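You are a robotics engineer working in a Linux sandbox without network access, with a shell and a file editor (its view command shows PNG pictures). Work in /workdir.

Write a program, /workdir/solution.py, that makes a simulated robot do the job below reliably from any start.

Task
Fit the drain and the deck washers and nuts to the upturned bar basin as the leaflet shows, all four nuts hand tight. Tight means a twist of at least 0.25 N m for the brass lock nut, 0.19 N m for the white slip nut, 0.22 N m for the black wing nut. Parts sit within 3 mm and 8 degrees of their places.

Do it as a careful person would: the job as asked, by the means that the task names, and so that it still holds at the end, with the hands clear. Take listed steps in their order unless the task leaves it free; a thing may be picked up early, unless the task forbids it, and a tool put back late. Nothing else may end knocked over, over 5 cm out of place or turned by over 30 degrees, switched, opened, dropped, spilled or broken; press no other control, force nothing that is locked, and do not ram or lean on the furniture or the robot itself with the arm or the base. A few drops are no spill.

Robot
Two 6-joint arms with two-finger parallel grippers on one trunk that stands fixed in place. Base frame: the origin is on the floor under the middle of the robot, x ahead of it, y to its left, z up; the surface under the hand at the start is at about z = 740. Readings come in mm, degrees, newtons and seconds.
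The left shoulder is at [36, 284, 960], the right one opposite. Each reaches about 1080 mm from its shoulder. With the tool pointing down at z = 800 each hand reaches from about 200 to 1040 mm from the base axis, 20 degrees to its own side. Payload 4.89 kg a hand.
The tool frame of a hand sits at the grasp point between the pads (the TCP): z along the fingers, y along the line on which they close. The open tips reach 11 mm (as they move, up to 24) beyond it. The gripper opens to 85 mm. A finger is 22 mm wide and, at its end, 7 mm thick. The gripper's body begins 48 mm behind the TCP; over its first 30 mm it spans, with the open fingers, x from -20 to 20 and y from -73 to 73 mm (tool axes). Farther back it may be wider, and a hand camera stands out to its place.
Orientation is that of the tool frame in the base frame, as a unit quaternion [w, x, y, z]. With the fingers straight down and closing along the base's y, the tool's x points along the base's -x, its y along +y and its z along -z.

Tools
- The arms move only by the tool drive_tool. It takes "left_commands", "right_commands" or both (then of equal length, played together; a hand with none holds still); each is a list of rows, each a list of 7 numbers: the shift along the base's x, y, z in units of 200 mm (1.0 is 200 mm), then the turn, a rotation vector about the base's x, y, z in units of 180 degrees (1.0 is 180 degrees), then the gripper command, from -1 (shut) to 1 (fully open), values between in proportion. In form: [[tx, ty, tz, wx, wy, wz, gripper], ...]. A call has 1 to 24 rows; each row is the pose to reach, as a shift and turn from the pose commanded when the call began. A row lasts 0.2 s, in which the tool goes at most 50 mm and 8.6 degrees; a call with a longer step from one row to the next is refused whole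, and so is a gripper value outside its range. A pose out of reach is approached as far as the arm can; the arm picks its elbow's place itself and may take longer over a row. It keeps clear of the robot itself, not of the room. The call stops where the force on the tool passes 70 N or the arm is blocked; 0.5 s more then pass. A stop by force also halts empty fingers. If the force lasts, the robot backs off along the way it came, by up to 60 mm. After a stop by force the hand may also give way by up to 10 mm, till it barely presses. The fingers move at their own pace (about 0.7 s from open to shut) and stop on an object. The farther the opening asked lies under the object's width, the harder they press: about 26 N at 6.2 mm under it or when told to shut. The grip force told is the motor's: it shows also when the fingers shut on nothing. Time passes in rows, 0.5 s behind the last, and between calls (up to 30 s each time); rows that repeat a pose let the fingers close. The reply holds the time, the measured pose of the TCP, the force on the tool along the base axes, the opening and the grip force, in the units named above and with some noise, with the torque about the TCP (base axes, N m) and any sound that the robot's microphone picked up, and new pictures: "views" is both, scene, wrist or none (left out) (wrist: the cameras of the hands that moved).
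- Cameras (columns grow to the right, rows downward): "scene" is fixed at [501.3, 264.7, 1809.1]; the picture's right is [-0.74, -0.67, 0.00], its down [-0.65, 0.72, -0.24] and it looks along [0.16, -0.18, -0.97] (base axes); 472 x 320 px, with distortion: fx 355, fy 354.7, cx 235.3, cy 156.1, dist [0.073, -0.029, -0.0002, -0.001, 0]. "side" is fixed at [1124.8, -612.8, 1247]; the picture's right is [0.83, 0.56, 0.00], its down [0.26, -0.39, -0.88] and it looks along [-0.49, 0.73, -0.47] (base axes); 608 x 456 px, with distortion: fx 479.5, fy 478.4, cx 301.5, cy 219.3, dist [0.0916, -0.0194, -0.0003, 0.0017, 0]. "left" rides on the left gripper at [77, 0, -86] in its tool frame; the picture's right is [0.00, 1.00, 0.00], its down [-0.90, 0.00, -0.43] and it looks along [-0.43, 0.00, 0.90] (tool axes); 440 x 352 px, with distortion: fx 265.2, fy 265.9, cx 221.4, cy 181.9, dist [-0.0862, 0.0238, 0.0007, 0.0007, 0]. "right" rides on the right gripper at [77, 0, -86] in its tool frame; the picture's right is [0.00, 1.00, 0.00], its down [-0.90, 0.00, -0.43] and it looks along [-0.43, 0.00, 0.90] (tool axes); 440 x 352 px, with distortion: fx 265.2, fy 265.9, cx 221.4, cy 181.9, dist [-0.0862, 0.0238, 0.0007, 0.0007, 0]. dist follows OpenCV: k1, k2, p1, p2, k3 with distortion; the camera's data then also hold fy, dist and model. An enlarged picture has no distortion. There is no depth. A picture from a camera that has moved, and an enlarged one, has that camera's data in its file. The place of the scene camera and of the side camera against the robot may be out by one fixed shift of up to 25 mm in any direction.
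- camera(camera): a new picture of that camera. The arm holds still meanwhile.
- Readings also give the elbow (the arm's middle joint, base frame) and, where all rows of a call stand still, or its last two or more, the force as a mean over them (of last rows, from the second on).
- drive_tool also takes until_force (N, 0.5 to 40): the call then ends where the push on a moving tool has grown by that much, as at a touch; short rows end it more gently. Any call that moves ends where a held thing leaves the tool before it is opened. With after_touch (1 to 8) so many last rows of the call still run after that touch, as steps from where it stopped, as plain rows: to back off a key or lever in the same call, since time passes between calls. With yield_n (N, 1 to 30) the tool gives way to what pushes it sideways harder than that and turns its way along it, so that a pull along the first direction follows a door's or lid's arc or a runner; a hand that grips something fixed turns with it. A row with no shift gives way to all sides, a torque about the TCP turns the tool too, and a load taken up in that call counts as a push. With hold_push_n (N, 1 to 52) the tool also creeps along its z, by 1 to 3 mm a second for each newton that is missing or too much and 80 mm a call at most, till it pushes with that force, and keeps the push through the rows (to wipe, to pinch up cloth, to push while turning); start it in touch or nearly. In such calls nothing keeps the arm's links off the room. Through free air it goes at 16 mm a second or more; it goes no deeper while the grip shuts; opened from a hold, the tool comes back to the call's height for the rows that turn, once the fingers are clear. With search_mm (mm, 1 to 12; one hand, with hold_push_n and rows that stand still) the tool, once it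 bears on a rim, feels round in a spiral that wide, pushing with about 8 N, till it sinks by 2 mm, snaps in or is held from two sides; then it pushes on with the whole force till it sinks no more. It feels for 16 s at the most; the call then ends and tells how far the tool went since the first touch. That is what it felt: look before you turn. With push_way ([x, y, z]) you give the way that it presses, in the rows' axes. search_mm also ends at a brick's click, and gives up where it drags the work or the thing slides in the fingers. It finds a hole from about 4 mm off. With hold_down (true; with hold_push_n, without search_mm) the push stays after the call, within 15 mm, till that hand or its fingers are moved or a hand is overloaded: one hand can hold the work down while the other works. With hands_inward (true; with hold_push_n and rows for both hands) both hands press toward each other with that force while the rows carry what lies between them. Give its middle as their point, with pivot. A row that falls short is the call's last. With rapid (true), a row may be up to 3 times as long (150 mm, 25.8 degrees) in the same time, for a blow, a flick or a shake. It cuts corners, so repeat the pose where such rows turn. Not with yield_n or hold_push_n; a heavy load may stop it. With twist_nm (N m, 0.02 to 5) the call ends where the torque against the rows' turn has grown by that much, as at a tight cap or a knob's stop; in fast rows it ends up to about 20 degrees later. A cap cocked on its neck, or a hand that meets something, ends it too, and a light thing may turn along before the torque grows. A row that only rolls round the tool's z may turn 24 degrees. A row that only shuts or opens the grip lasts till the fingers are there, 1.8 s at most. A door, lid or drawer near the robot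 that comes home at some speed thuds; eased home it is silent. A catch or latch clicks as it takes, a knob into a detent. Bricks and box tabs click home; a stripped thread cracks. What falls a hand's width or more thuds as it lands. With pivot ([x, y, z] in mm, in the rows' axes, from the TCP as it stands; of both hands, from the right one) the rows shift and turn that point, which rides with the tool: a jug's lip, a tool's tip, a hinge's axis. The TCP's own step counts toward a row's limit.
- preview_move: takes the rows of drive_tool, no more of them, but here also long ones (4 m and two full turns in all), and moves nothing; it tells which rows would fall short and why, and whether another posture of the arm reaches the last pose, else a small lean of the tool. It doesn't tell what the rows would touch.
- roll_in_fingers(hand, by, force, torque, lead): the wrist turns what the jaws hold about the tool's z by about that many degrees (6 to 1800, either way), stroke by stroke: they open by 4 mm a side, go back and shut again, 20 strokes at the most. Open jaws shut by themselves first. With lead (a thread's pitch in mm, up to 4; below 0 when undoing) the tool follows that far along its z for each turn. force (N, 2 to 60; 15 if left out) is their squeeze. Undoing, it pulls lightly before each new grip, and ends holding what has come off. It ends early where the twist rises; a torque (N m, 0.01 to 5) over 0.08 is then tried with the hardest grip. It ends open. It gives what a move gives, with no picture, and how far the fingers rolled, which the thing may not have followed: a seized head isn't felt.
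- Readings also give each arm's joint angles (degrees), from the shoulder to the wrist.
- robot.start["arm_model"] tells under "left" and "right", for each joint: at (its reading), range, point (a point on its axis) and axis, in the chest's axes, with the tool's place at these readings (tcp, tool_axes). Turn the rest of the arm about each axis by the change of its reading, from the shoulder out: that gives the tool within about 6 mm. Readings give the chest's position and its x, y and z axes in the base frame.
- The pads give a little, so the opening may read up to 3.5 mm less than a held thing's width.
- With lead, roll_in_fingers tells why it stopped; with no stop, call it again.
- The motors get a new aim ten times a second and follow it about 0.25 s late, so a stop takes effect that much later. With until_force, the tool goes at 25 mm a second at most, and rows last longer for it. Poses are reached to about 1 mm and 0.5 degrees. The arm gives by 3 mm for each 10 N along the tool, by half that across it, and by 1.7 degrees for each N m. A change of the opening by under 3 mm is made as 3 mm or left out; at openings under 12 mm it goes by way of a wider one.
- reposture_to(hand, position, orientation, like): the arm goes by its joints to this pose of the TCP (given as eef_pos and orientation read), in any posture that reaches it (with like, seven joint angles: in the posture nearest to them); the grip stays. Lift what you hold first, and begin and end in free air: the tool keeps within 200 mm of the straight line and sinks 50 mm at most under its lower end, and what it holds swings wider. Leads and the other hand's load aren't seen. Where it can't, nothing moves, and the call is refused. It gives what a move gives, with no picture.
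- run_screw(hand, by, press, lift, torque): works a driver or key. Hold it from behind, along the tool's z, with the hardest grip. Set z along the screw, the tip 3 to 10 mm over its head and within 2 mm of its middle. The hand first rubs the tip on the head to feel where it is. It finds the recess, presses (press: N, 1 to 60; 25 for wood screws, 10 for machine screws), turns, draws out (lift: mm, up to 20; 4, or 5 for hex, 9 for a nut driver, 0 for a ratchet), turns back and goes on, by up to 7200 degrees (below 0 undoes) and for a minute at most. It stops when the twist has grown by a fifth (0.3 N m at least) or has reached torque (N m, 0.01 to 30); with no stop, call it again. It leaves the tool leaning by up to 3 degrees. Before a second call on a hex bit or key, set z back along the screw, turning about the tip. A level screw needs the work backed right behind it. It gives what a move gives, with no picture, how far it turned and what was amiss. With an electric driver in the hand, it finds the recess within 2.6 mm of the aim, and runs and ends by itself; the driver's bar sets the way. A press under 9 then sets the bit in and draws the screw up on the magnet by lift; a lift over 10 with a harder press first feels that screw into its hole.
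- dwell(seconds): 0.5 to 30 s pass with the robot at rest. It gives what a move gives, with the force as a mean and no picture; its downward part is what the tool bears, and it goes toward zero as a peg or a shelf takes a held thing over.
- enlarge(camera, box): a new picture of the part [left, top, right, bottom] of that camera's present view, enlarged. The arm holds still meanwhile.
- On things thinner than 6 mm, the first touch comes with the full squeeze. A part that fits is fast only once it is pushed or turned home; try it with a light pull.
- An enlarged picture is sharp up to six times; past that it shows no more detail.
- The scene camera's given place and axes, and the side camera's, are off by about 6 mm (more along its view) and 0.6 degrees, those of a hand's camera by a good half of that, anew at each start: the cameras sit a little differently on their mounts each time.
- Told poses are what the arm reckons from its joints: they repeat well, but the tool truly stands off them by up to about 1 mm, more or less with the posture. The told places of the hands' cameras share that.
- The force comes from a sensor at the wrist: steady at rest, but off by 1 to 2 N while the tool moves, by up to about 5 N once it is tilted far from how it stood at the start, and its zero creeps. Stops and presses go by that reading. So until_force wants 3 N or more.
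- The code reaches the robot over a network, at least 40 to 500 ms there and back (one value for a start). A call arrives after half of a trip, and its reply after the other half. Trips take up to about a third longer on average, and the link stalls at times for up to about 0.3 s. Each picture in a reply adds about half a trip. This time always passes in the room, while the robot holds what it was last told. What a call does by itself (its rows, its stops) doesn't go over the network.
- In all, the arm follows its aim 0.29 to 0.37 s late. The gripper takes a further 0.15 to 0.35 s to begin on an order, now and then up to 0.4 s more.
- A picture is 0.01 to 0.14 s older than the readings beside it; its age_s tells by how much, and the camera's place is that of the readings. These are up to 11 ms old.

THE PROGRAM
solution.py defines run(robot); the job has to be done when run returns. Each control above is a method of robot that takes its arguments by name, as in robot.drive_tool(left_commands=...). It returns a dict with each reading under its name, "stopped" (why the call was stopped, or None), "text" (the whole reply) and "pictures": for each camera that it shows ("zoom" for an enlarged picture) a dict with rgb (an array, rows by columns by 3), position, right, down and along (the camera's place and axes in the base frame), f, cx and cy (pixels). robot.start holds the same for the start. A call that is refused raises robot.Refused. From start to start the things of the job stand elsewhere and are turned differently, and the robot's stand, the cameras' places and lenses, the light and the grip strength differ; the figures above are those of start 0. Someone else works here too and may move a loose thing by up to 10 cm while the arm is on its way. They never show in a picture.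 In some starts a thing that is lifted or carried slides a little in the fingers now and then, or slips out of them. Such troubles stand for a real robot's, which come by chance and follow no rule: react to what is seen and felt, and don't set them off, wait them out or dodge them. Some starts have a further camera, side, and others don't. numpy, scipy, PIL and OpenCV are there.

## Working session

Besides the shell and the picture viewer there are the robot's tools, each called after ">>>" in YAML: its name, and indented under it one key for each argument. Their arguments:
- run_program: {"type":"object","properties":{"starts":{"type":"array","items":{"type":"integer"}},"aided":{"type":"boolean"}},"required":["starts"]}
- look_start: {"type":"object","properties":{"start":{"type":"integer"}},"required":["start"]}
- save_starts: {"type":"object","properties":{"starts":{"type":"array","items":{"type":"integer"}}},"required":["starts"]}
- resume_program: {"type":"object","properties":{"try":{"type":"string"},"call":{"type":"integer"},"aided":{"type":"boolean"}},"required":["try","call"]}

Start 0 reads:
time_s: 0.0
left_eef_pos: [561.0, 193.6, 1083.6]
left_orientation: [0.0, 0.0, 1.0, 0.0]
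left_wrist_force: [0.0, 0.0, 0.0]
left_torque: [0.0, 0.0, 0.0]
left_finger_gap: 85.1
left_grasp_force: 0.1
left_joint angles: [10.2, 6.1, 0.0, 92.3, 98.4, 90.0, 10.2]
left_elbow: [103.0, 405.1, 1383.0]
right_eef_pos: [558.3, -202.0, 1136.5]
right_orientation: [0.0, 0.0, 1.0, 0.0]
right_wrist_force: [0.0, 0.0, 0.0]
right_torque: [0.0, 0.0, 0.0]
right_finger_gap: 85.1
right_grasp_force: 0.0
right_joint angles: [9.4, 4.8, 0.0, 85.9, 90.7, 90.0, 9.4]
right_elbow: [94.0, -407.0, 1383.9]
chest position: [-0.1, -0.0, 960.0]
chest axes: [[1.0, 0.0, 0.0], [0.0, 1.0, 0.0], [0.0, 0.0, 1.0]]
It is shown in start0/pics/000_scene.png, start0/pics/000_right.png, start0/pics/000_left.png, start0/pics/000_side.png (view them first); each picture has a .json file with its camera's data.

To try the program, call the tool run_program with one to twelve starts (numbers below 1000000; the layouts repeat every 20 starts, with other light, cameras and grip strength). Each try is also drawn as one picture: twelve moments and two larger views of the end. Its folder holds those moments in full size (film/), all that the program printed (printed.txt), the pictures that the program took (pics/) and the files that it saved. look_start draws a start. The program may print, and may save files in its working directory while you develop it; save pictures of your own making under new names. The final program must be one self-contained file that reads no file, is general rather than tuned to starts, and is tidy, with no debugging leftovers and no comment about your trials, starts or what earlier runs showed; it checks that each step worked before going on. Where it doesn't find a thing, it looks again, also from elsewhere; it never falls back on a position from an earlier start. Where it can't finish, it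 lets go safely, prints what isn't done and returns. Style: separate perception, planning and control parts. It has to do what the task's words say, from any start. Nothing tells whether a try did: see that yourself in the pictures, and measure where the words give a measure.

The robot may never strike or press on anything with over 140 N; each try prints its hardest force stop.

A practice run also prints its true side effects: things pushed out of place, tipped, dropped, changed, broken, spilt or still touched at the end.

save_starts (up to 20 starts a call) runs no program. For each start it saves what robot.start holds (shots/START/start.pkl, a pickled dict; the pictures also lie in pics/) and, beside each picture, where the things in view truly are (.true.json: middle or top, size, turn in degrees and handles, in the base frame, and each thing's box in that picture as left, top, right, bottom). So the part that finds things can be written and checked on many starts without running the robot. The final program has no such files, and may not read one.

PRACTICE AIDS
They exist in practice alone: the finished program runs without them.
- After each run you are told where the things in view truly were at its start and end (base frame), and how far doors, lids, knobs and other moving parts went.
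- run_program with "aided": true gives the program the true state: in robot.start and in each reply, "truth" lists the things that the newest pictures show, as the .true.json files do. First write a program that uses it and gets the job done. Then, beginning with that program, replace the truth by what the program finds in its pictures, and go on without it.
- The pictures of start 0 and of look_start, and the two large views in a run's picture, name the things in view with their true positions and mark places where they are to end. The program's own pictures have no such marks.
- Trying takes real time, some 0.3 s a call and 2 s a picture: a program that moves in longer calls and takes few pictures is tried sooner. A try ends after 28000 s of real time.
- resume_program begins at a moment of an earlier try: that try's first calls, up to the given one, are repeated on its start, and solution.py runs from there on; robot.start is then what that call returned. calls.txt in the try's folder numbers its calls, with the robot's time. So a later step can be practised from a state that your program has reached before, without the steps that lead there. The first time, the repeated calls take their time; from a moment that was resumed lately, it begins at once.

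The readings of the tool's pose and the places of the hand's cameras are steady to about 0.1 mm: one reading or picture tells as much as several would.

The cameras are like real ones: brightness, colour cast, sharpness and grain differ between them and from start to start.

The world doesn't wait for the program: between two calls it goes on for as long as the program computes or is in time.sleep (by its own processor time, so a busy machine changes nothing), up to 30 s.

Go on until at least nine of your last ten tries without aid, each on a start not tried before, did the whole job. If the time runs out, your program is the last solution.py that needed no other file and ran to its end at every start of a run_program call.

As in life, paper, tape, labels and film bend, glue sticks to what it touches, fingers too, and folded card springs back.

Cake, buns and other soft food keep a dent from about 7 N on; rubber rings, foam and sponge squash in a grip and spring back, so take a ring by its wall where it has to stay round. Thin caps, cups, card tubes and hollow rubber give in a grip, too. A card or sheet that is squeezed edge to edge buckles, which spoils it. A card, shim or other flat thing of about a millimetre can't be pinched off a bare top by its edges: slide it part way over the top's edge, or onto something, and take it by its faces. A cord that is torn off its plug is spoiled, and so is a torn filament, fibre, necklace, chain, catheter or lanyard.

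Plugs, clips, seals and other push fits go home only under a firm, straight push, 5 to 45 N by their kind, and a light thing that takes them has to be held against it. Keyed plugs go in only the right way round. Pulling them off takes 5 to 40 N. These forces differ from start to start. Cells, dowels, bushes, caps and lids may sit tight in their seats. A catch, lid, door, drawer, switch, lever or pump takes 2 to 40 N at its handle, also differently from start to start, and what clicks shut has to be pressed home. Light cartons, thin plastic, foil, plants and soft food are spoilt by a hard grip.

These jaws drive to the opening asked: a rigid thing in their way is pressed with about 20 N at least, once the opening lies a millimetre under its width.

```bash
cd /workdir; ls -laR . | head -60; cat start0/pics/*.json; nproc; free -g; python3 -V
```

```text
.:
total 16
drwxr-xr-x  4 agent agent 4096 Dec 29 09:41 .
drwxr-xr-x 22 root  root  4096 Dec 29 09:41 ..
drwxr-xr-x  2 agent agent 4096 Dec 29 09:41 pics
drwxr-xr-x  3 agent agent 4096 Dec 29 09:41 start0

./pics:
total 8
drwxr-xr-x 2 agent agent 4096 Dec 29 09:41 .
drwxr-xr-x 4 agent agent 4096 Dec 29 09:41 ..

./start0:
total 12
drwxr-xr-x 3 agent agent 4096 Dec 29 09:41 .
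drwxr-xr-x 4 agent agent 4096 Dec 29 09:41 ..
drwxr-xr-x 2 agent agent 4096 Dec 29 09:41 pics

./start0/pics:
total 1144
drwxr-xr-x 2 agent agent   4096 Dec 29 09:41 .
drwxr-xr-x 3 agent agent   4096 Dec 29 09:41 ..
-rw-r--r-- 1 agent agent    268 Jan  1  1970 000_left.json
-rw-r--r-- 1 agent agent 218664 Jan  1  1970 000_left.png
-rw-r--r-- 1 agent agent    272 Jan  1  1970 000_right.json
-rw-r--r-- 1 agent agent 220941 Jan  1  1970 000_right.png
-rw-r--r-- 1 agent agent    269 Jan  1  1970 000_scene.json
-rw-r--r-- 1 agent agent 255989 Jan  1  1970 000_scene.png
-rw-r--r-- 1 agent agent    276 Jan  1  1970 000_side.json
-rw-r--r-- 1 agent agent 442969 Jan  1  1970 000_side.png
{"position": [484.0, 193.8, 1171.3], "right": [-0.0009, 1.0, -0.002], "down": [0.9028, 0.0016, 0.43], "along": [0.43, -0.0014, -0.9028], "f": 265.2, "cx": 221.4, "cy": 181.9, "fy": 265.9, "dist": [-0.0862, 0.0238, 0.0007, 0.0007, 0], "model": "radial", "age_s": 0.051}{"position": [481.7, -201.8, 1222.5], "right": [-0.0007, 1.0, -0.0015], "down": [0.903, 0.0013, 0.4297], "along": [0.4297, -0.0011, -0.903], "f": 265.2, "cx": 221.4, "cy": 181.9, "fy": 265.9, "dist": [-0.0862, 0.0238, 0.0007, 0.0007, 0], "model": "radial", "age_s": 0.028}{"position": [501.3, 264.7, 1809.1], "right": [-0.74, -0.6726, 0.0], "down": [-0.6524, 0.7179, -0.243], "along": [0.1634, -0.1798, -0.97], "f": 355.0, "cx": 235.3, "cy": 156.1, "fy": 354.7, "dist": [0.073, -0.029, -0.0002, -0.001, 0], "model": "radial", "age_s": 0.049}{"position": [1124.8, -612.8, 1247.0], "right": [0.8286, 0.5598, 0.0], "down": [0.2622, -0.3881, -0.8835], "along": [-0.4946, 0.7321, -0.4684], "f": 479.5, "cx": 301.5, "cy": 219.3, "fy": 478.4, "dist": [0.0916, -0.0194, -0.0003, 0.0017, 0], "model": "radial", "age_s": 0.044}2
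               total        used        free      shared  buff/cache   available
Mem:               3           0           3           0           0           3
Swap:              0           0           0
Python 3.13.15
```

View /workdir/start0/pics/000_scene.png

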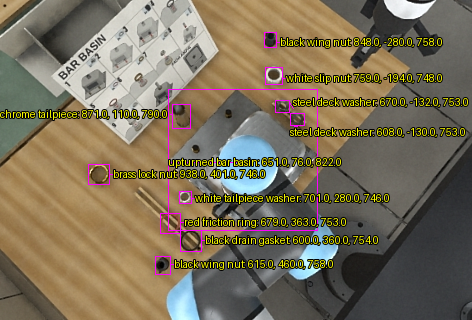

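View /workdir/start0/pics/000_side.png

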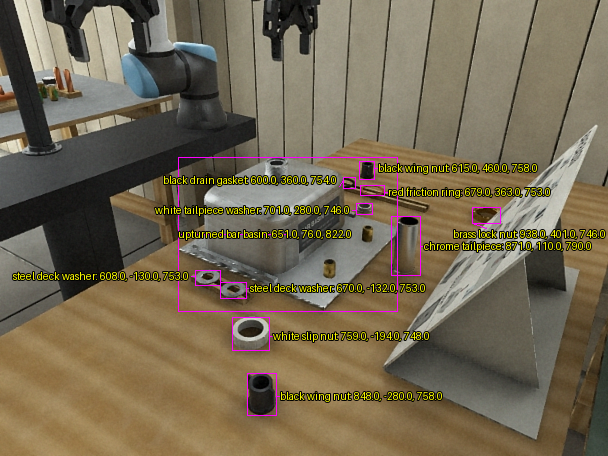

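View /workdir/start0/pics/000_left.png

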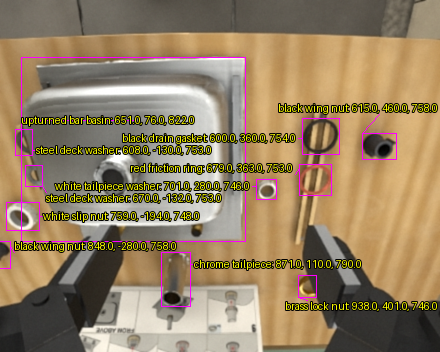

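View /workdir/start0/pics/000_right.png

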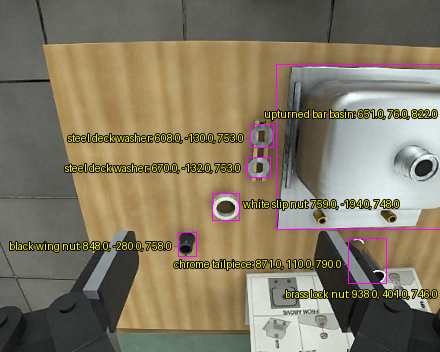

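>>> save_starts:
  starts: [0,1,2,3,4,5,6,7,8,9,10,11,12,13,14,15,16,17,18,19]

```text
shots/0: start.pkl, pics/000_scene.true.json, pics/000_right.true.json, pics/000_left.true.json, pics/000_side.true.json
shots/1: start.pkl, pics/000_scene.true.json, pics/000_right.true.json, pics/000_left.true.json, pics/000_side.true.json
shots/2: start.pkl, pics/000_scene.true.json, pics/000_right.true.json, pics/000_left.true.json, pics/000_side.true.json
shots/3: start.pkl, pics/000_scene.true.json, pics/000_right.true.json, pics/000_left.true.json, pics/000_side.true.json
shots/4: start.pkl, pics/000_scene.true.json, pics/000_right.true.json, pics/000_left.true.json, pics/000_side.true.json
shots/5: start.pkl, pics/000_scene.true.json, pics/000_right.true.json, pics/000_left.true.json, pics/000_side.true.json
shots/6: start.pkl, pics/000_scene.true.json, pics/000_right.true.json, pics/000_left.true.json, pics/000_side.true.json
shots/7: start.pkl, pics/000_scene.true.json, pics/000_right.true.json, pics/000_left.true.json, pics/000_side.true.json
shots/8: start.pkl, pics/000_scene.true.json, pics/000_right.true.json, pics/000_left.true.json, pics/000_side.true.json
shots/9: start.pkl, pics/000_scene.true.json, pics/000_right.true.json, pics/000_left.true.json, pics/000_side.true.json
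shots/10: start.pkl, pics/000_scene.true.json, pics/000_right.true.json, pics/000_left.true.json, pics/000_side.true.json
shots/11: start.pkl, pics/000_scene.true.json, pics/000_right.true.json, pics/000_left.true.json, pics/000_side.true.json
shots/12: start.pkl, pics/000_scene.true.json, pics/000_right.true.json, pics/000_left.true.json, pics/000_side.true.json
shots/13: start.pkl, pics/000_scene.true.json, pics/000_right.true.json, pics/000_left.true.json, pics/000_side.true.json
shots/14: start.pkl, pics/000_scene.true.json, pics/000_right.true.json, pics/000_left.true.json, pics/000_side.true.json
shots/15: start.pkl, pics/000_scene.true.json, pics/000_right.true.json, pics/000_left.true.json, pics/000_side.true.json
shots/16: start.pkl, pics/000_scene.true.json, pics/000_right.true.json, pics/000_left.true.json, pics/000_side.true.json
shots/17: start.pkl, pics/000_scene.true.json, pics/000_right.true.json, pics/000_left.true.json, pics/000_side.true.json
shots/18: start.pkl, pics/000_scene.true.json, pics/000_right.true.json, pics/000_left.true.json, pics/000_side.true.json
shots/19: start.pkl, pics/000_scene.true.json, pics/000_right.true.json, pics/000_left.true.json, pics/000_side.true.json
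```

```bash
cd /workdir; ls -R shots | head -40; cat shots/0/pics/*scene*.true.json; pip list 2>/dev/null
```

```text
shots:
0
1
10
11
12
13
14
15
16
17
18
19
2
3
4
5
6
7
8
9

shots/0:
pics
start.pkl

shots/0/pics:
000_left.json
000_left.png
000_left.true.json
000_right.json
000_right.png
000_right.true.json
000_scene.json
000_scene.png
000_scene.true.json
000_side.json
000_side.png
000_side.true.json

{"time_s": 0.0, "things": [{"name": "upturned bar basin", "centre": [651.0, 76.0, 822.0], "size": [320.0, 330.0, 164.0], "yaw": 91.0, "tilt": 0, "foot_top_z": [740.0, 904.0], "box": [168, 89, 317, 230]}, {"name": "black drain gasket", "centre": [600.0, 360.0, 754.0], "size": [58.0, 58.0, 4.0], "yaw": -90.0, "tilt": 0, "foot_top_z": [752.0, 756.0], "box": [180, 230, 201, 251]}, {"name": "red friction ring", "centre": [679.0, 363.0, 753.0], "size": [58.0, 58.0, 2.0], "yaw": -90.0, "tilt": 0, "foot_top_z": [752.0, 754.0], "box": [160, 213, 180, 233]}, {"name": "white tailpiece washer", "centre": [701.0, 280.0, 746.0], "size": [36.0, 36.0, 12.0], "yaw": 177.0, "tilt": 0, "foot_top_z": [740.0, 752.0], "box": [179, 191, 191, 203]}, {"name": "chrome tailpiece", "centre": [871.0, 110.0, 790.0], "size": [42.0, 42.0, 100.0], "yaw": 54.0, "tilt": 0, "foot_top_z": [740.0, 840.0], "box": [172, 104, 190, 128]}, {"name": "steel deck washer", "centre": [608.0, -130.0, 753.0], "size": [42.0, 42.0, 2.0], "yaw": -90.0, "tilt": 0, "foot_top_z": [752.0, 754.0], "box": [290, 113, 304, 125]}, {"name": "steel deck washer", "centre": [670.0, -132.0, 753.0], "size": [42.0, 42.0, 2.0], "yaw": -86.0, "tilt": 0, "foot_top_z": [752.0, 754.0], "box": [275, 100, 289, 112]}, {"name": "brass lock nut", "centre": [938.0, 401.0, 746.0], "size": [57.0, 57.0, 13.0], "yaw": 95.0, "tilt": 0, "foot_top_z": [740.0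, 753.0], "box": [88, 164, 109, 184]}, {"name": "white slip nut", "centre": [759.0, -194.0, 748.0], "size": [54.0, 54.0, 17.0], "yaw": -61.0, "tilt": 0, "foot_top_z": [740.0, 757.0], "box": [265, 67, 282, 84]}, {"name": "black wing nut", "centre": [615.0, 460.0, 758.0], "size": [44.0, 36.0, 36.0], "yaw": 126.0, "tilt": 0, "foot_top_z": [740.0, 776.0], "box": [155, 256, 170, 274]}, {"name": "black wing nut", "centre": [848.0, -280.0, 758.0], "size": [44.0, 36.0, 36.0], "yaw": -3.0, "tilt": 0, "foot_top_z": [740.0, 776.0], "box": [264, 32, 276, 47]}]}
```

```bash
cd /workdir; python3 -c "
import numpy, scipy, cv2, PIL; print(numpy.__version__, scipy.__version__, cv2.__version__, PIL.__version__)
import pickle, json
s=pickle.load(open('shots/0/start.pkl','rb'))
for k,v in s.items():
    if k=='pictures':
        for kk,vv in v.items(): print(kk,{a:(b if a!='rgb' else b.shape) for a,b in vv.items()})
    else: print(k,v)
for i in range(20):
    T={}
    for c in ['scene','left','right','side']:
        for t in json.load(open(f'shots/{i}/pics/000_{c}.true.json'))['things']:
            T[(t['name'],tuple(t['centre']))]=t
    s=pickle.load(open(f'shots/{i}/start.pkl','rb'))
    print('start',i, s['left_eef_pos'], s['right_eef_pos'], s['chest position'], s['pictures']['scene']['position'])
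    for t in T.values(): print('   ',t['name'],t['centre'],t['size'],t['yaw'],t['foot_top_z'])
" | head -150; python3 -c "import torch" ; python3 -c "import sklearn"; python3 -c "import matplotlib"; which gcc g++ cc; python3 -c "import numba"
```

```text
2.3.5 1.16.1 4.12.0 12.3.0
stopped None
text time_s: 0.0
left_eef_pos: [561.0, 193.6, 1083.6]
left_orientation: [0.0, 0.0, 1.0, 0.0]
left_wrist_force: [0.0, 0.0, 0.0]
left_torque: [0.0, 0.0, 0.0]
left_finger_gap: 85.1
left_grasp_force: 0.1
left_joint angles: [10.2, 6.1, 0.0, 92.3, 98.4, 90.0, 10.2]
left_elbow: [103.0, 405.1, 1383.0]
right_eef_pos: [558.3, -202.0, 1136.5]
right_orientation: [0.0, 0.0, 1.0, 0.0]
right_wrist_force: [0.0, 0.0, 0.0]
right_torque: [0.0, 0.0, 0.0]
right_finger_gap: 85.1
right_grasp_force: 0.0
right_joint angles: [9.4, 4.8, 0.0, 85.9, 90.7, 90.0, 9.4]
right_elbow: [94.0, -407.0, 1383.9]
chest position: [-0.1, -0.0, 960.0]
chest axes: [[1.0, 0.0, 0.0], [0.0, 1.0, 0.0], [0.0, 0.0, 1.0]]
time_s 0.0
left_eef_pos [561.0, 193.6, 1083.6]
left_orientation [0.0, 0.0, 1.0, 0.0]
left_wrist_force [0.0, 0.0, 0.0]
left_torque [0.0, 0.0, 0.0]
left_finger_gap 85.1
left_grasp_force 0.1
left_joint angles [10.2, 6.1, 0.0, 92.3, 98.4, 90.0, 10.2]
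left_elbow [103.0, 405.1, 1383.0]
right_eef_pos [558.3, -202.0, 1136.5]
right_orientation [0.0, 0.0, 1.0, 0.0]
right_wrist_force [0.0, 0.0, 0.0]
right_torque [0.0, 0.0, 0.0]
right_finger_gap 85.1
right_grasp_force 0.0
right_joint angles [9.4, 4.8, 0.0, 85.9, 90.7, 90.0, 9.4]
right_elbow [94.0, -407.0, 1383.9]
chest position [-0.1, -0.0, 960.0]
chest axes [[1.0, 0.0, 0.0], [0.0, 1.0, 0.0], [0.0, 0.0, 1.0]]
scene {'position': array([ 501.3,  264.7, 1809.1]), 'right': array([-0.74  , -0.6726,  0.    ]), 'down': array([-0.6524,  0.7179, -0.243 ]), 'along': array([ 0.1634, -0.1798, -0.97  ]), 'f': 355.0, 'cx': 235.3, 'cy': 156.1, 'fy': 354.7, 'dist': array([ 0.073 , -0.029 , -0.0002, -0.001 ,  0.    ]), 'model': 'radial', 'age_s': 0.049, 'rgb': (320, 472, 3)}
right {'position': array([ 481.7, -201.8, 1222.5]), 'right': array([-7.0e-04,  1.0e+00, -1.5e-03]), 'down': array([0.903 , 0.0013, 0.4297]), 'along': array([ 0.4297, -0.0011, -0.903 ]), 'f': 265.2, 'cx': 221.4, 'cy': 181.9, 'fy': 265.9, 'dist': array([-0.0862,  0.0238,  0.0007,  0.0007,  0.    ]), 'model': 'radial', 'age_s': 0.028, 'rgb': (352, 440, 3)}
left {'position': array([ 484. ,  193.8, 1171.3]), 'right': array([-9.e-04,  1.e+00, -2.e-03]), 'down': array([0.9028, 0.0016, 0.43  ]), 'along': array([ 0.43  , -0.0014, -0.9028]), 'f': 265.2, 'cx': 221.4, 'cy': 181.9, 'fy': 265.9, 'dist': array([-0.0862,  0.0238,  0.0007,  0.0007,  0.    ]), 'model': 'radial', 'age_s': 0.051, 'rgb': (352, 440, 3)}
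side {'position': array([1124.8, -612.8, 1247. ]), 'right': array([0.8286, 0.5598, 0.    ]), 'down': array([ 0.2622, -0.3881, -0.8835]), 'along': array([-0.4946,  0.7321, -0.4684]), 'f': 479.5, 'cx': 301.5, 'cy': 219.3, 'fy': 478.4, 'dist': array([ 0.0916, -0.0194, -0.0003,  0.0017,  0.    ]), 'model': 'radial', 'age_s': 0.044, 'rgb': (456, 608, 3)}
arm_model {'left': {'at': [10.18, 6.08, 0.0, 92.27, 98.36, 89.96, 10.21], 'range': [[-170.0, 170.0], [-95.0, 112.0], [0.0, 0.0], [2.0, 164.0], [-66.0, 273.0], [-170.0, 170.0], [-175.0, 175.0]], 'point': [[60.0, 420.0, 0.0], [35.6, 284.2, 0.0], [35.6, 284.2, 0.0], [103.1, 405.2, 422.6], [484.8, 336.6, 365.7], [462.3, 211.6, 365.7], [560.8, 193.8, 265.7]], 'axis': [[0.0, 0.0, -1.0], [0.1768, 0.9842, 0.0], [0.0, 0.0, 0.0], [0.1768, 0.9842, 0.0], [-0.1768, -0.9842, 0.0], [0.9842, -0.1768, 0.0001], [0.0, 0.0007, 1.0]], 'slides': [False, False, False, False, False, False, False], 'tcp': [560.8, 193.7, 123.6], 'tool_axes': [[-1.0, -0.0005, 0.0], [-0.0005, 1.0, -0.0007], [0.0, -0.0007, -1.0]]}, 'right': {'at': [9.37, 4.77, 0.0, 85.95, 90.71, 89.99, 9.37], 'range': [[-170.0, 170.0], [-95.0, 112.0], [0.0, 0.0], [2.0, 164.0], [-66.0, 273.0], [-170.0, 170.0], [-175.0, 175.0]], 'point': [[60.0, -420.0, 0.0], [37.5, -283.8, 0.0], [37.5, -283.8, 0.0], [93.7, -407.3, 423.5], [480.5, -343.5, 418.6], [459.8, -218.2, 418.6], [558.4, -201.9, 318.6]], 'axis': [[0.0, 0.0, 1.0], [-0.1628, 0.9867, 0.0], [0.0, 0.0, 0.0], [-0.1628, 0.9867, 0.0], [0.1628, -0.9867, 0.0], [-0.9867, -0.1628, 0.0002], [-0.0002, 0.0001, -1.0]], 'slides': [False, False, False, False, False, False, False], 'tcp': [558.4, -201.9, 176.5], 'tool_axes': [[-1.0, 0.0001, 0.0002], [0.0001, 1.0, 0.0001], [-0.0002, 0.0001, -1.0]]}}
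start 0 [561.0, 193.6, 1083.6] [558.3, -202.0, 1136.5] [-0.1, -0.0, 960.0] [ 501.3  264.7 1809.1]
    upturned bar basin [651.0, 76.0, 822.0] [320.0, 330.0, 164.0] 91.0 [740.0, 904.0]
    black drain gasket [600.0, 360.0, 754.0] [58.0, 58.0, 4.0] -90.0 [752.0, 756.0]
    red friction ring [679.0, 363.0, 753.0] [58.0, 58.0, 2.0] -90.0 [752.0, 754.0]
    white tailpiece washer [701.0, 280.0, 746.0] [36.0, 36.0, 12.0] 177.0 [740.0, 752.0]
    chrome tailpiece [871.0, 110.0, 790.0] [42.0, 42.0, 100.0] 54.0 [740.0, 840.0]
    steel deck washer [608.0, -130.0, 753.0] [42.0, 42.0, 2.0] -90.0 [752.0, 754.0]
    steel deck washer [670.0, -132.0, 753.0] [42.0, 42.0, 2.0] -86.0 [752.0, 754.0]
    brass lock nut [938.0, 401.0, 746.0] [57.0, 57.0, 13.0] 95.0 [740.0, 753.0]
    white slip nut [759.0, -194.0, 748.0] [54.0, 54.0, 17.0] -61.0 [740.0, 757.0]
    black wing nut [615.0, 460.0, 758.0] [44.0, 36.0, 36.0] 126.0 [740.0, 776.0]
    black wing nut [848.0, -280.0, 758.0] [44.0, 36.0, 36.0] -3.0 [740.0, 776.0]
start 1 [637.0, 266.8, 1106.3] [654.0, -351.4, 1080.1] [0.1, 0.1, 959.8] [ 756.4   -6.5 1865.2]
    upturned bar basin [730.0, 91.0, 822.0] [320.0, 330.0, 164.0] -94.0 [740.0, 904.0]
    black drain gasket [600.0, 360.0, 754.0] [58.0, 58.0, 4.0] -90.0 [752.0, 756.0]
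    red friction ring [698.0, 358.0, 753.0] [58.0, 58.0, 2.0] -88.0 [752.0, 754.0]
    white tailpiece washer [518.0, 303.0, 746.0] [36.0, 36.0, 12.0] 131.0 [740.0, 752.0]
    chrome tailpiece [610.0, -204.0, 790.0] [42.0, 42.0, 100.0] 140.0 [740.0, 840.0]
    steel deck washer [608.0, -130.0, 753.0] [42.0, 42.0, 2.0] -90.0 [752.0, 754.0]
    steel deck washer [676.0, -130.0, 753.0] [42.0, 42.0, 2.0] -90.0 [752.0, 754.0]
    brass lock nut [779.0, 513.0, 746.0] [57.0, 57.0, 13.0] 179.0 [740.0, 753.0]
    white slip nut [633.0, -337.0, 748.0] [54.0, 54.0, 17.0] -139.0 [740.0, 757.0]
    black wing nut [620.0, 507.0, 758.0] [44.0, 36.0, 36.0] 54.0 [740.0, 776.0]
    black wing nut [748.0, -233.0, 758.0] [44.0, 36.0, 36.0] -131.0 [740.0, 776.0]
start 2 [553.7, 83.3, 1101.5] [521.2, -440.8, 1107.1] [0.0, 0.0, 960.0] [ 528.  -264.8 1849.7]
    upturned bar basin [811.0, -79.0, 822.0] [320.0, 330.0, 164.0] -91.0 [740.0, 904.0]
    black drain gasket [650.0, 210.0, 754.0] [58.0, 58.0, 4.0] -90.0 [752.0, 756.0]
    red friction ring [749.0, 206.0, 753.0] [58.0, 58.0, 2.0] -93.0 [752.0, 754.0]
    white tailpiece washer [781.0, 159.0, 746.0] [36.0, 36.0, 12.0] -63.0 [740.0, 752.0]
    chrome tailpiece [850.0, -309.0, 790.0] [42.0, 42.0, 100.0] -1.0 [740.0, 840.0]
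    steel deck washer [658.0, -280.0, 753.0] [42.0, 42.0, 2.0] -90.0 [752.0, 754.0]
    steel deck washer [726.0, -280.0, 753.0] [42.0, 42.0, 2.0] -90.0 [752.0, 754.0]
    brass lock nut [651.0, 392.0, 746.0] [57.0, 57.0, 13.0] 81.0 [740.0, 753.0]
    white slip nut [650.0, -390.0, 748.0] [54.0, 54.0, 17.0] -28.0 [740.0, 757.0]
    black wing nut [578.0, 170.0, 758.0] [44.0, 36.0, 36.0] 94.0 [740.0, 776.0]
    black wing nut [920.0, -422.0, 758.0] [44.0, 36.0, 36.0] -33.0 [740.0, 776.0]
start 3 [518.2, 214.4, 1137.1] [513.0, -227.0, 1077.8] [0.0, -0.0, 960.1] [ 516.1 -184.6 1786.8]
    upturned bar basin [718.0, 96.0, 822.0] [320.0, 330.0, 164.0] 98.0 [740.0, 904.0]
    black drain gasket [600.0, 360.0, 754.0] [58.0, 58.0, 4.0] -90.0 [752.0, 756.0]
    red friction ring [690.0, 360.0, 753.0] [58.0, 58.0, 2.0] -90.0 [752.0, 754.0]
    white tailpiece washer [707.0, 479.0, 754.0] [36.0, 36.0, 12.0] -107.0 [736.0, 771.0]
    chrome tailpiece [645.0, -323.0, 790.0] [42.0, 42.0, 100.0] -93.0 [740.0, 840.0]
    steel deck washer [608.0, -130.0, 753.0] [42.0, 42.0, 2.0] -90.0 [752.0, 754.0]
    steel deck washer [676.0, -130.0, 753.0] [42.0, 42.0, 2.0] -90.0 [752.0, 754.0]
    brass lock nut [738.0, 498.0, 746.0] [57.0, 57.0, 13.0] 69.0 [740.0, 753.0]
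    white slip nut [723.0, -210.0, 748.0] [54.0, 54.0, 17.0] -66.0 [740.0, 757.0]
    black wing nut [856.0, 351.0, 758.0] [44.0, 36.0, 36.0] 167.0 [740.0, 776.0]
    black wing nut [897.0, -234.0, 758.0] [44.0, 36.0, 36.0] 120.0 [740.0, 776.0]
start 4 [542.7, 140.6, 1062.5] [603.9, -381.1, 1072.7] [-0.1, -0.1, 959.8] [ 514.7   43.  1811.7]
    upturned bar basin [775.0, 69.0, 822.0] [320.0, 330.0, 164.0] -81.0 [740.0, 904.0]
    black drain gasket [645.0, 307.0, 754.0] [58.0, 58.0, 4.0] -88.0 [752.0, 756.0]
    red friction ring [740.0, 310.0, 753.0] [58.0, 58.0, 2.0] -90.0 [752.0, 754.0]
    white tailpiece washer [557.0, 351.0, 746.0] [36.0, 36.0, 12.0] -112.0 [740.0, 752.0]
    chrome tailpiece [848.0, -267.0, 790.0] [42.0, 42.0, 100.0] 3.0 [740.0, 840.0]
    steel deck washer [658.0, -180.0, 753.0] [42.0, 42.0, 2.0] -90.0 [752.0, 754.0]
    steel deck washer [726.0, -180.0, 753.0] [42.0, 42.0, 2.0] -90.0 [752.0, 754.0]
    brass lock nut [754.0, 443.0, 746.0] [57.0, 57.0, 13.0] -142.0 [740.0, 753.0]
    white slip nut [775.0, -327.0, 748.0] [54.0, 54.0, 17.0] 75.0 [740.0, 757.0]
    black wing nut [853.0, 442.0, 758.0] [44.0, 36.0, 36.0] 31.0 [740.0, 776.0]
    black wing nut [864.0, -195.0, 758.0] [44.0, 36.0, 36.0] -104.0 [740.0, 776.0]
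start 5 [549.5, 109.3, 1103.4] [517.3, -435.3, 1096.8] [0.1, -0.0, 960.1] [ 535.  -101.8 1847.6]
    upturned bar basin [788.0, -61.0, 822.0] [320.0, 330.0, 164.0] -91.0 [740.0, 904.0]
    black drain gasket [641.0, 215.0, 754.0] [58.0, 58.0, 4.0] -89.0 [752.0, 756.0]
    red friction ring [736.0, 210.0, 753.0] [58.0, 58.0, 2.0] -95.0 [752.0, 754.0]
    white tailpiece washer [562.0, 59.0, 746.0] [36.0, 36.0, 12.0] -98.0 [740.0, 752.0]
    chrome tailpiece [560.0, -282.0, 790.0] [42.0, 42.0, 100.0] -164.0 [740.0, 840.0]
    steel deck washer [658.0, -280.0, 753.0] [42.0, 42.0, 2.0] -90.0 [752.0, 754.0]
    steel deck washer [729.0, -276.0, 753.0] [42.0, 42.0, 2.0] -91.0 [752.0, 754.0]
    brass lock nut [709.0, 294.0, 746.0] [57.0, 57.0, 13.0] -102.0 [740.0, 753.0]
    white slip nut [678.0, -513.0, 748.0] [54.0, 54.0, 17.0] -92.0 [740.0, 757.0]
    black wing nut [900.0, 161.0, 758.0] [44.0, 36.0, 36.0] -158.0 [740.0, 776.0]
    black wing nut [809.0, -458.0, 758.0] [44.0, 36.0, 36.0] 80.0 [740.0, 776.0]
start 6 [473.5, 29.7, 1106.9] [559.5, -460.3, 1105.8] [-0.0, -0.1, 959.9] [ 832.5 -105.9 1886. ]
    upturned bar basin [673.0, -61.0, 822.0] [320.0, 330.0, 164.0] -95.0 [740.0, 904.0]
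    black drain gasket [600.0, 210.0, 754.0] [58.0, 58.0, 4.0] -90.0 [752.0, 756.0]
    red friction ring [697.0, 211.0, 753.0] [58.0, 58.0, 2.0] -92.0 [752.0, 754.0]
    white tailpiece washer [811.0, 372.0, 746.0] [36.0, 36.0, 12.0] 70.0 [740.0, 752.0]
    chrome tailpiece [559.0, -367.0, 790.0] [42.0, 42.0, 100.0] 172.0 [740.0, 840.0]
    steel deck washer [608.0, -280.0, 753.0] [42.0, 42.0, 2.0] -90.0 [752.0, 754.0]
    steel deck washer [672.0, -283.0, 753.0] [42.0, 42.0, 2.0] -92.0 [752.0, 754.0]
    brass lock nut [892.0, 352.0, 746.0] [57.0, 57.0, 13.0] -133.0 [740.0, 753.0]
    white slip nut [777.0, -512.0, 748.0] [54.0, 54.0, 17.0] 76.0 [740.0, 757.0]
    black wing nut [836.0, 154.0, 758.0] [44.0, 36.0, 36.0] -79.0 [740.0, 776.0]
    black wing nut [812.0, -374.0, 758.0] [44.0, 36.0, 36.0] 52.0 [740.0, 776.0]
start 7 [579.6, 318.6, 1130.0] [654.7, -296.7, 1030.3] [-0.0, -0.2, 960.1] [ 421.9  -41.6 1781.7]
    upturned bar basin [695.0, 160.0, 822.0] [320.0, 330.0, 164.0] -90.0 [740.0, 904.0]
    black drain gasket [600.0, 410.0, 754.0] [58.0, 58.0, 4.0] -90.0 [752.0, 756.0]
    red friction ring [690.0, 410.0, 753.0] [58.0, 58.0, 2.0] -90.0 [752.0, 754.0]
    white tailpiece washer [547.0, 405.0, 753.0] [36.0, 36.0, 12.0] -76.0 [738.0, 768.0]
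    chrome tailpiece [813.0, -256.0, 790.0] [42.0, 42.0, 100.0] 61.0 [740.0, 840.0]
    steel deck washer [608.0, -80.0, 753.0] [42.0, 42.0, 2.0] -90.0 [752.0, 754.0]
    steel deck washer [671.0, -79.0, 753.0] [42.0, 42.0, 2.0] -95.0 [752.0, 754.0]
    brass lock nut [720.0, 534.0, 746.0] [57.0, 57.0, 13.0] 102.0 [740.0, 753.0]
    white slip nut [911.0, -108.0, 748.0] [54.0, 54.0, 17.0] 68.0 [740.0, 757.0]
    black wing nut [751.0, 357.0, 758.0] [44.0, 36.0, 36.0] 84.0 [740.0, 776.0]
    black wing nut [790.0, -78.0, 758.0] [44.0, 36.0, 36.0] 147.0 [740.0, 776.0]
start 8 [508.8, 235.6, 1084.0] [541.4, -144.5, 1125.7] [-0.1, 0.1, 959.9] [ 522.1  163.5 1837.6]
    upturned bar basin [709.0, 157.0, 822.0] [320.0, 330.0, 164.0] 93.0 [740.0, 904.0]
    black drain gasket [637.0, 410.0, 754.0] [58.0, 58.0, 4.0] -86.0 [752.0, 756.0]
    red friction ring [740.0, 410.0, 753.0] [58.0, 58.0, 2.0] -90.0 [752.0, 754.0]
    white tailpiece washer [775.0, 445.0, 746.0] [36.0, 36.0, 12.0] 176.0 [740.0, 752.0]
    chrome tailpiece [812.0, -65.0, 790.0] [42.0, 42.0, 100.0] -80.0 [740.0, 840.0]
    steel deck washer [658.0, -80.0, 753.0] [42.0, 42.0, 2.0] -90.0 [752.0, 754.0]
    steel deck washer [726.0, -80.0, 753.0] [42.0, 42.0, 2.0] -90.0 [752.0, 754.0]
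    brass lock nut [877.0, 483.0, 746.0] [57.0, 57.0, 13.0] -141.0 [740.0, 753.0]Exception ignored on flushing sys.stdout:
BrokenPipeError: [Errno 32] Broken pipe
Traceback (most recent call last):
  File "<string>", line 1, in <module>
    import torch
ModuleNotFoundError: No module named 'torch'
Traceback (most recent call last):
  File "<string>", line 1, in <module>
    import sklearn
ModuleNotFoundError: No module named 'sklearn'
Traceback (most recent call last):
  File "<string>", line 1, in <module>
    import matplotlib
ModuleNotFoundError: No module named 'matplotlib'
which: no gcc in (/usr/local/sbin:/usr/local/bin:/usr/sbin:/usr/bin:/sbin:/bin)
which: no g++ in (/usr/local/sbin:/usr/local/bin:/usr/sbin:/usr/bin:/sbin:/bin)
which: no cc in (/usr/local/sbin:/usr/local/bin:/usr/sbin:/usr/bin:/sbin:/bin)
Traceback (most recent call last):
  File "<string>", line 1, in <module>
    import numba
ModuleNotFoundError: No module named 'numba'
```

```bash
cd /workdir; mkdir -p dev tmp; cat > dev/list.py <<'E'
import pickle, json
ab={'upturned bar basin':'B','black drain gasket':'gask','red friction ring':'red','white tailpiece washer':'tpw','chrome tailpiece':'tp','steel deck washer':'dw','brass lock nut':'lock','white slip nut':'slip','black wing nut':'wing'}
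for i in range(20):
    T={}
    for c in ['scene','left','right','side']:
        for t in json.load(open(f'shots/{i}/pics/000_{c}.true.json'))['things']:
            T[(t['name'],tuple(t['centre']))]=t
    print(i, ' '.join(f"{ab.get(t['name'],t['name'])}({t['centre'][0]:.0f},{t['centre'][1]:.0f},{t['centre'][2]:.0f}"+(f",y{t['yaw']:.0f}" if 'basin' in t['name'] else '')+(f",TILT{t['tilt']}" if t['tilt'] else '')+")" for t in T.values()))
E
python3 dev/list.py; python3 -c "
import cv2, numpy as np
for c,n in (('scene','a'),('side','b')):
    ims=[cv2.resize(cv2.imread(f'shots/{i}/pics/000_{c}.png'),(472,330)) for i in range(20)]
    cv2.imwrite(f'tmp/sheet_{c}.png',np.vstack([np.hstack(ims[r*4:r*4+4]) for r in range(5)]))
"
```

```text
0 B(651,76,822,y91) gask(600,360,754) red(679,363,753) tpw(701,280,746) tp(871,110,790) dw(608,-130,753) dw(670,-132,753) lock(938,401,746) slip(759,-194,748) wing(615,460,758) wing(848,-280,758)
1 B(730,91,822,y-94) gask(600,360,754) red(698,358,753) tpw(518,303,746) tp(610,-204,790) dw(608,-130,753) dw(676,-130,753) lock(779,513,746) slip(633,-337,748) wing(620,507,758) wing(748,-233,758)
2 B(811,-79,822,y-91) gask(650,210,754) red(749,206,753) tpw(781,159,746) tp(850,-309,790) dw(658,-280,753) dw(726,-280,753) lock(651,392,746) slip(650,-390,748) wing(578,170,758) wing(920,-422,758)
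3 B(718,96,822,y98) gask(600,360,754) red(690,360,753) tpw(707,479,754,TILT29) tp(645,-323,790) dw(608,-130,753) dw(676,-130,753) lock(738,498,746) slip(723,-210,748) wing(856,351,758) wing(897,-234,758)
4 B(775,69,822,y-81) gask(645,307,754) red(740,310,753) tpw(557,351,746) tp(848,-267,790) dw(658,-180,753) dw(726,-180,753) lock(754,443,746) slip(775,-327,748) wing(853,442,758) wing(864,-195,758)
5 B(788,-61,822,y-91) gask(641,215,754) red(736,210,753) tpw(562,59,746) tp(560,-282,790) dw(658,-280,753) dw(729,-276,753) lock(709,294,746) slip(678,-513,748) wing(900,161,758) wing(809,-458,758)
6 B(673,-61,822,y-95) gask(600,210,754) red(697,211,753) tpw(811,372,746) tp(559,-367,790) dw(608,-280,753) dw(672,-283,753) lock(892,352,746) slip(777,-512,748) wing(836,154,758) wing(812,-374,758)
7 B(695,160,822,y-90) gask(600,410,754) red(690,410,753) tpw(547,405,753,TILT25) tp(813,-256,790) dw(608,-80,753) dw(671,-79,753) lock(720,534,746) slip(911,-108,748) wing(751,357,758) wing(790,-78,758)
8 B(709,157,822,y93) gask(637,410,754) red(740,410,753) tpw(775,445,746) tp(812,-65,790) dw(658,-80,753) dw(726,-80,753) lock(877,483,746) slip(912,-169,748) wing(660,526,758) wing(582,-177,758)
9 B(681,90,822,y-175) gask(600,360,754) red(740,360,753) tpw(528,323,746) tp(848,-157,790) dw(611,-128,753) dw(676,-130,753) lock(659,534,746) slip(805,-293,748) wing(804,463,758) wing(664,-254,758)
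10 B(698,76,822,y-83) gask(600,310,754) red(686,314,753) tpw(615,432,746) tp(741,-198,790) dw(616,-177,753) dw(676,-180,753) lock(636,522,746) slip(766,-327,748) wing(834,369,758) wing(829,-207,758)
11 B(806,82,822,y-87) gask(650,310,754) red(740,310,753) tpw(647,448,746) tp(665,-287,790) dw(653,-179,753) dw(726,-180,753) lock(751,427,746) slip(816,-178,748) wing(672,526,758) wing(876,-337,758)
12 B(705,137,822,y-90) gask(600,410,754) red(752,413,753) tpw(554,398,752,TILT24) tp(624,-250,790) dw(609,-84,753) dw(676,-80,753) lock(692,496,746) slip(883,-261,748) wing(501,490,758) wing(842,-85,758)
13 B(653,95,822,y-89) gask(600,360,754) red(712,362,753) tpw(751,541,746) tp(630,-230,790) dw(608,-130,753) dw(676,-130,753) lock(526,495,746) slip(802,-162,748) wing(885,364,758) wing(732,-251,758)
14 B(805,-59,822,y-96) gask(647,207,754) red(766,210,753) tpw(914,199,746) tp(842,-372,790) dw(655,-275,753) dw(725,-277,753) lock(556,198,746) slip(796,-528,748) wing(721,421,758) wing(883,-284,758)
15 B(680,102,822,y-90) gask(591,362,754) red(668,361,753) tpw(497,315,746) tp(872,-107,790) dw(608,-130,753) dw(676,-130,753) lock(536,567,746) slip(784,-266,748) wing(867,372,758) wing(632,-268,758)
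16 B(789,72,822,y173) gask(650,310,754) red(740,310,753) tpw(819,429,746) tp(613,-336,790) dw(658,-180,753) dw(726,-180,753) lock(980,432,746) slip(876,-168,748) wing(729,473,758) wing(825,-279,758)
17 B(674,43,822,y-86) gask(600,310,754) red(697,311,753) tpw(915,390,746) tp(626,-345,790) dw(608,-180,753) dw(676,-180,753) lock(681,508,746) slip(914,-246,748) wing(697,431,758) wing(502,-186,758)
18 B(760,122,822,y170) gask(649,361,754) red(756,364,753) tpw(779,510,746) tp(571,-151,790) dw(658,-130,753) dw(726,-130,753) lock(646,463,746) slip(758,-229,748) wing(596,548,758) wing(737,-330,758)
19 B(742,102,822,y-83) gask(650,360,754) red(740,360,753) tpw(746,345,760,TILT1) tp(805,-154,790) dw(655,-126,753) dw(726,-130,753) lock(714,468,746) slip(882,-244,748) wing(866,461,758) wing(560,-223,758)
```

View /workdir/tmp/sheet_scene.png

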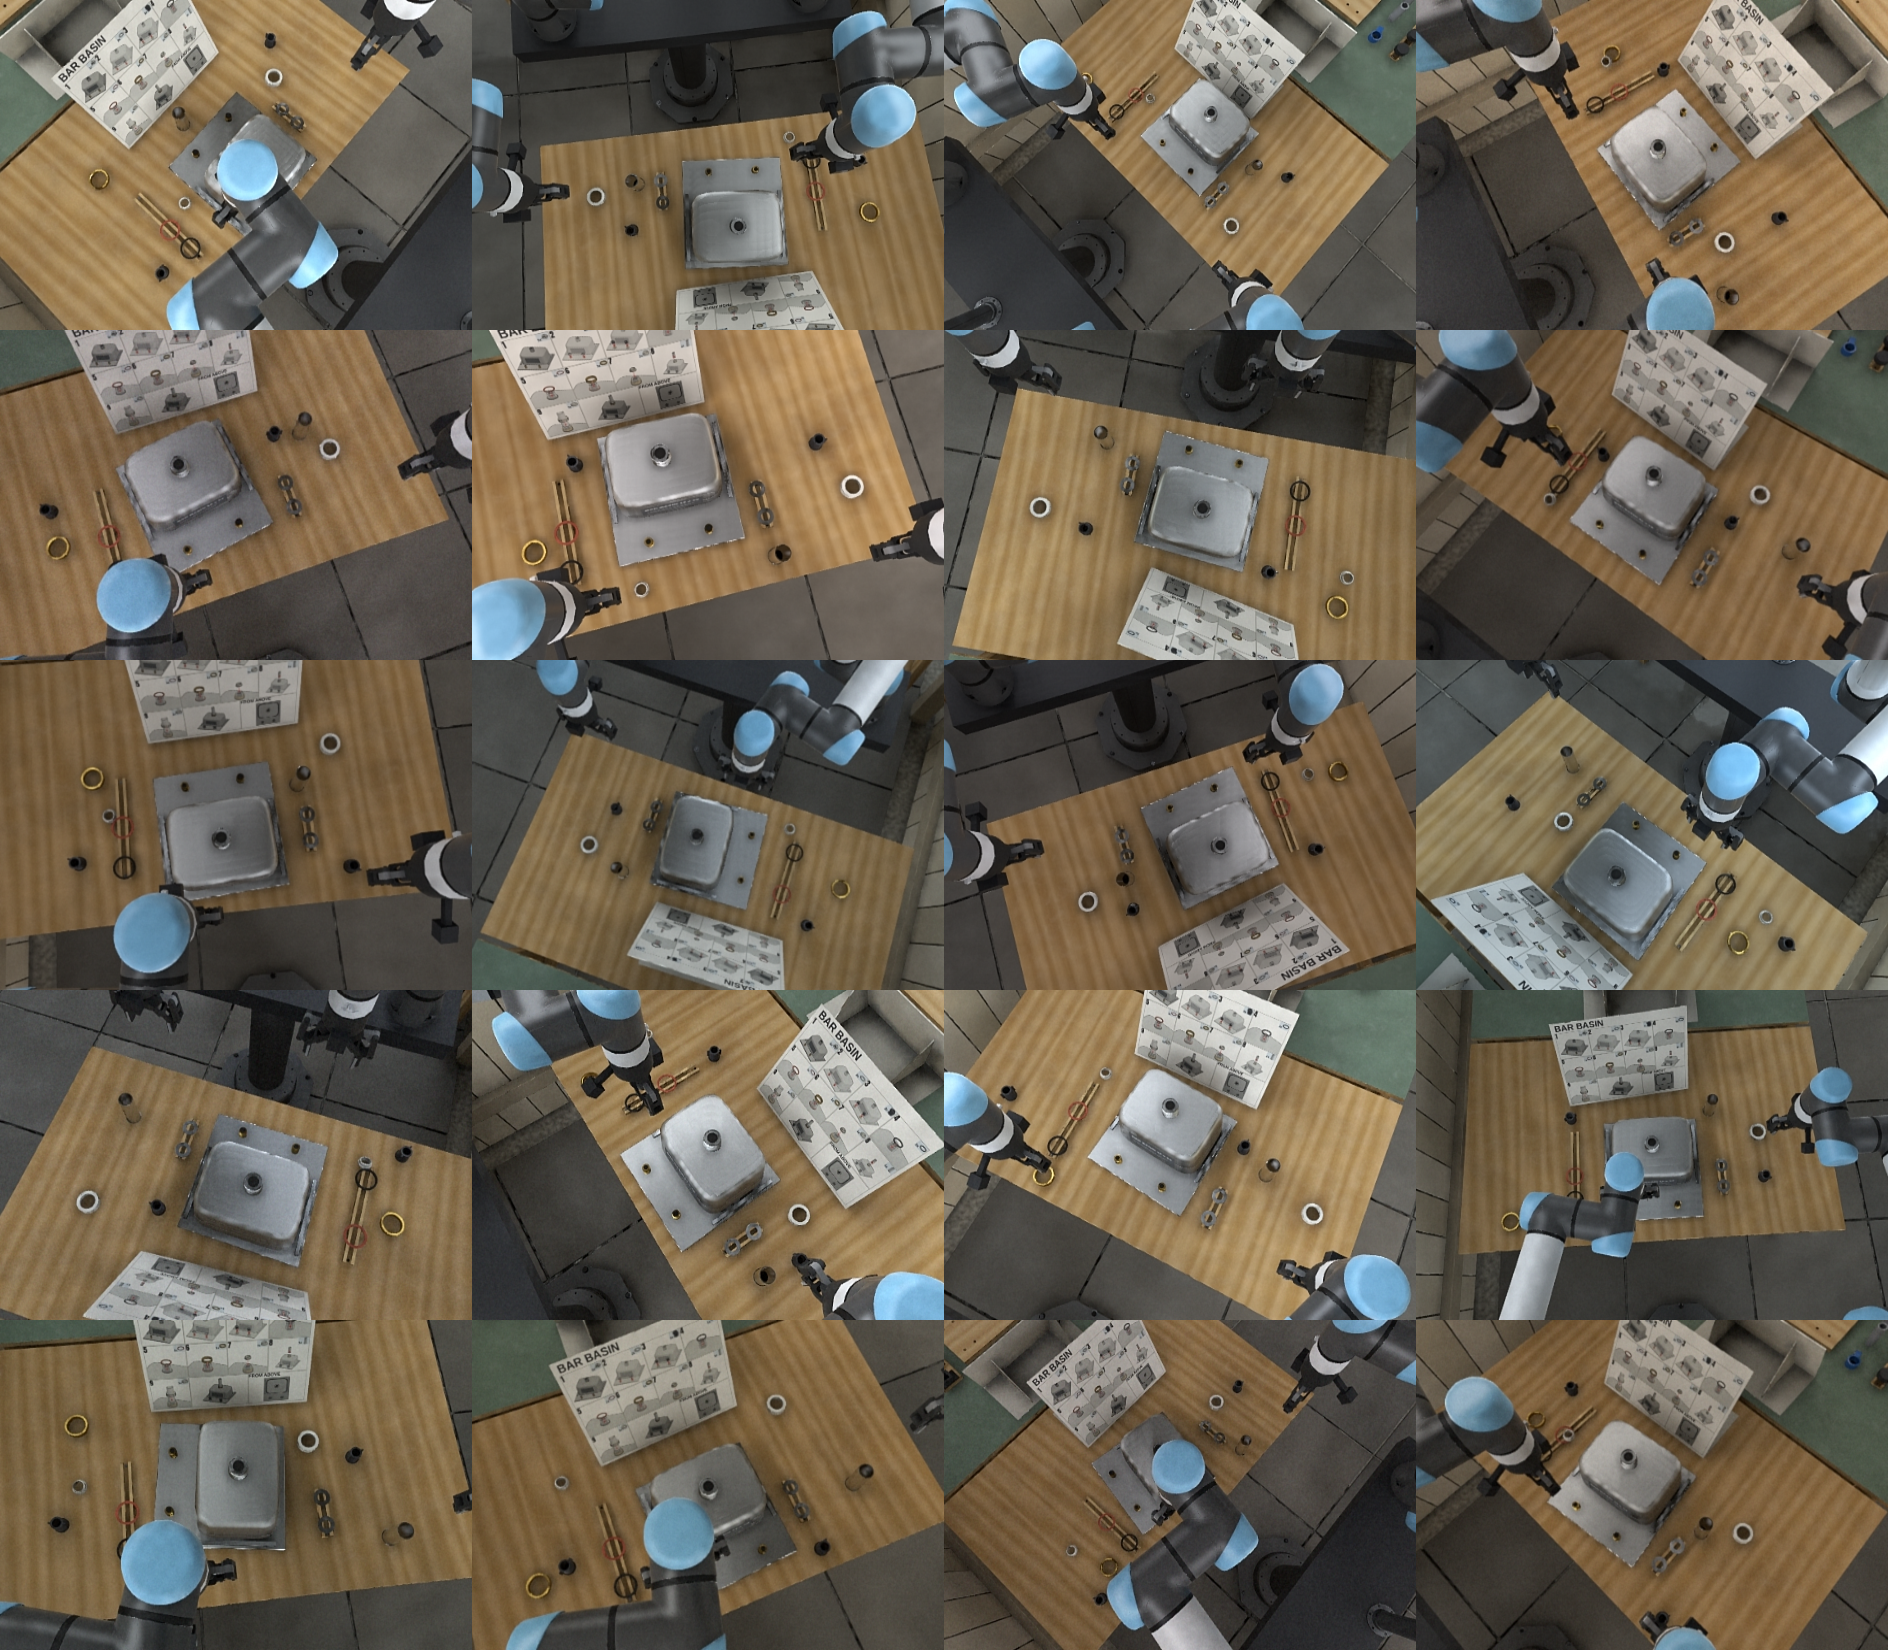

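```bash
cd /workdir; cat > solution.py <<'E'
import numpy as np, cv2
def run(robot):
    r = robot.enlarge(camera="scene", box=[40, 0, 230, 150])
    print(r["text"]); print({k:(v if k!='rgb' else v.shape) for k,v in r["pictures"]["zoom"].items()})
    # tilt the left hand toward the leaflet
    rows=[[ 0.0, -0.06*(i+1)/1.0*0.8, 0.02*(i+1), 0, -0.03*(i+1), 0, 1] for i in range(8)]
    r = robot.drive_tool(left_commands=rows, views="wrist")
    print(r["text"])
    for b in ([0,0,440,352],[110,60,330,236],[110,60,220,148],[220,60,330,148],[110,148,220,236],[220,148,330,236]):
        r = robot.enlarge(camera="left", box=b)
        print({k:(v if k!='rgb' else v.shape) for k,v in r["pictures"]["zoom"].items()})
E
```

```text
(no output)
```

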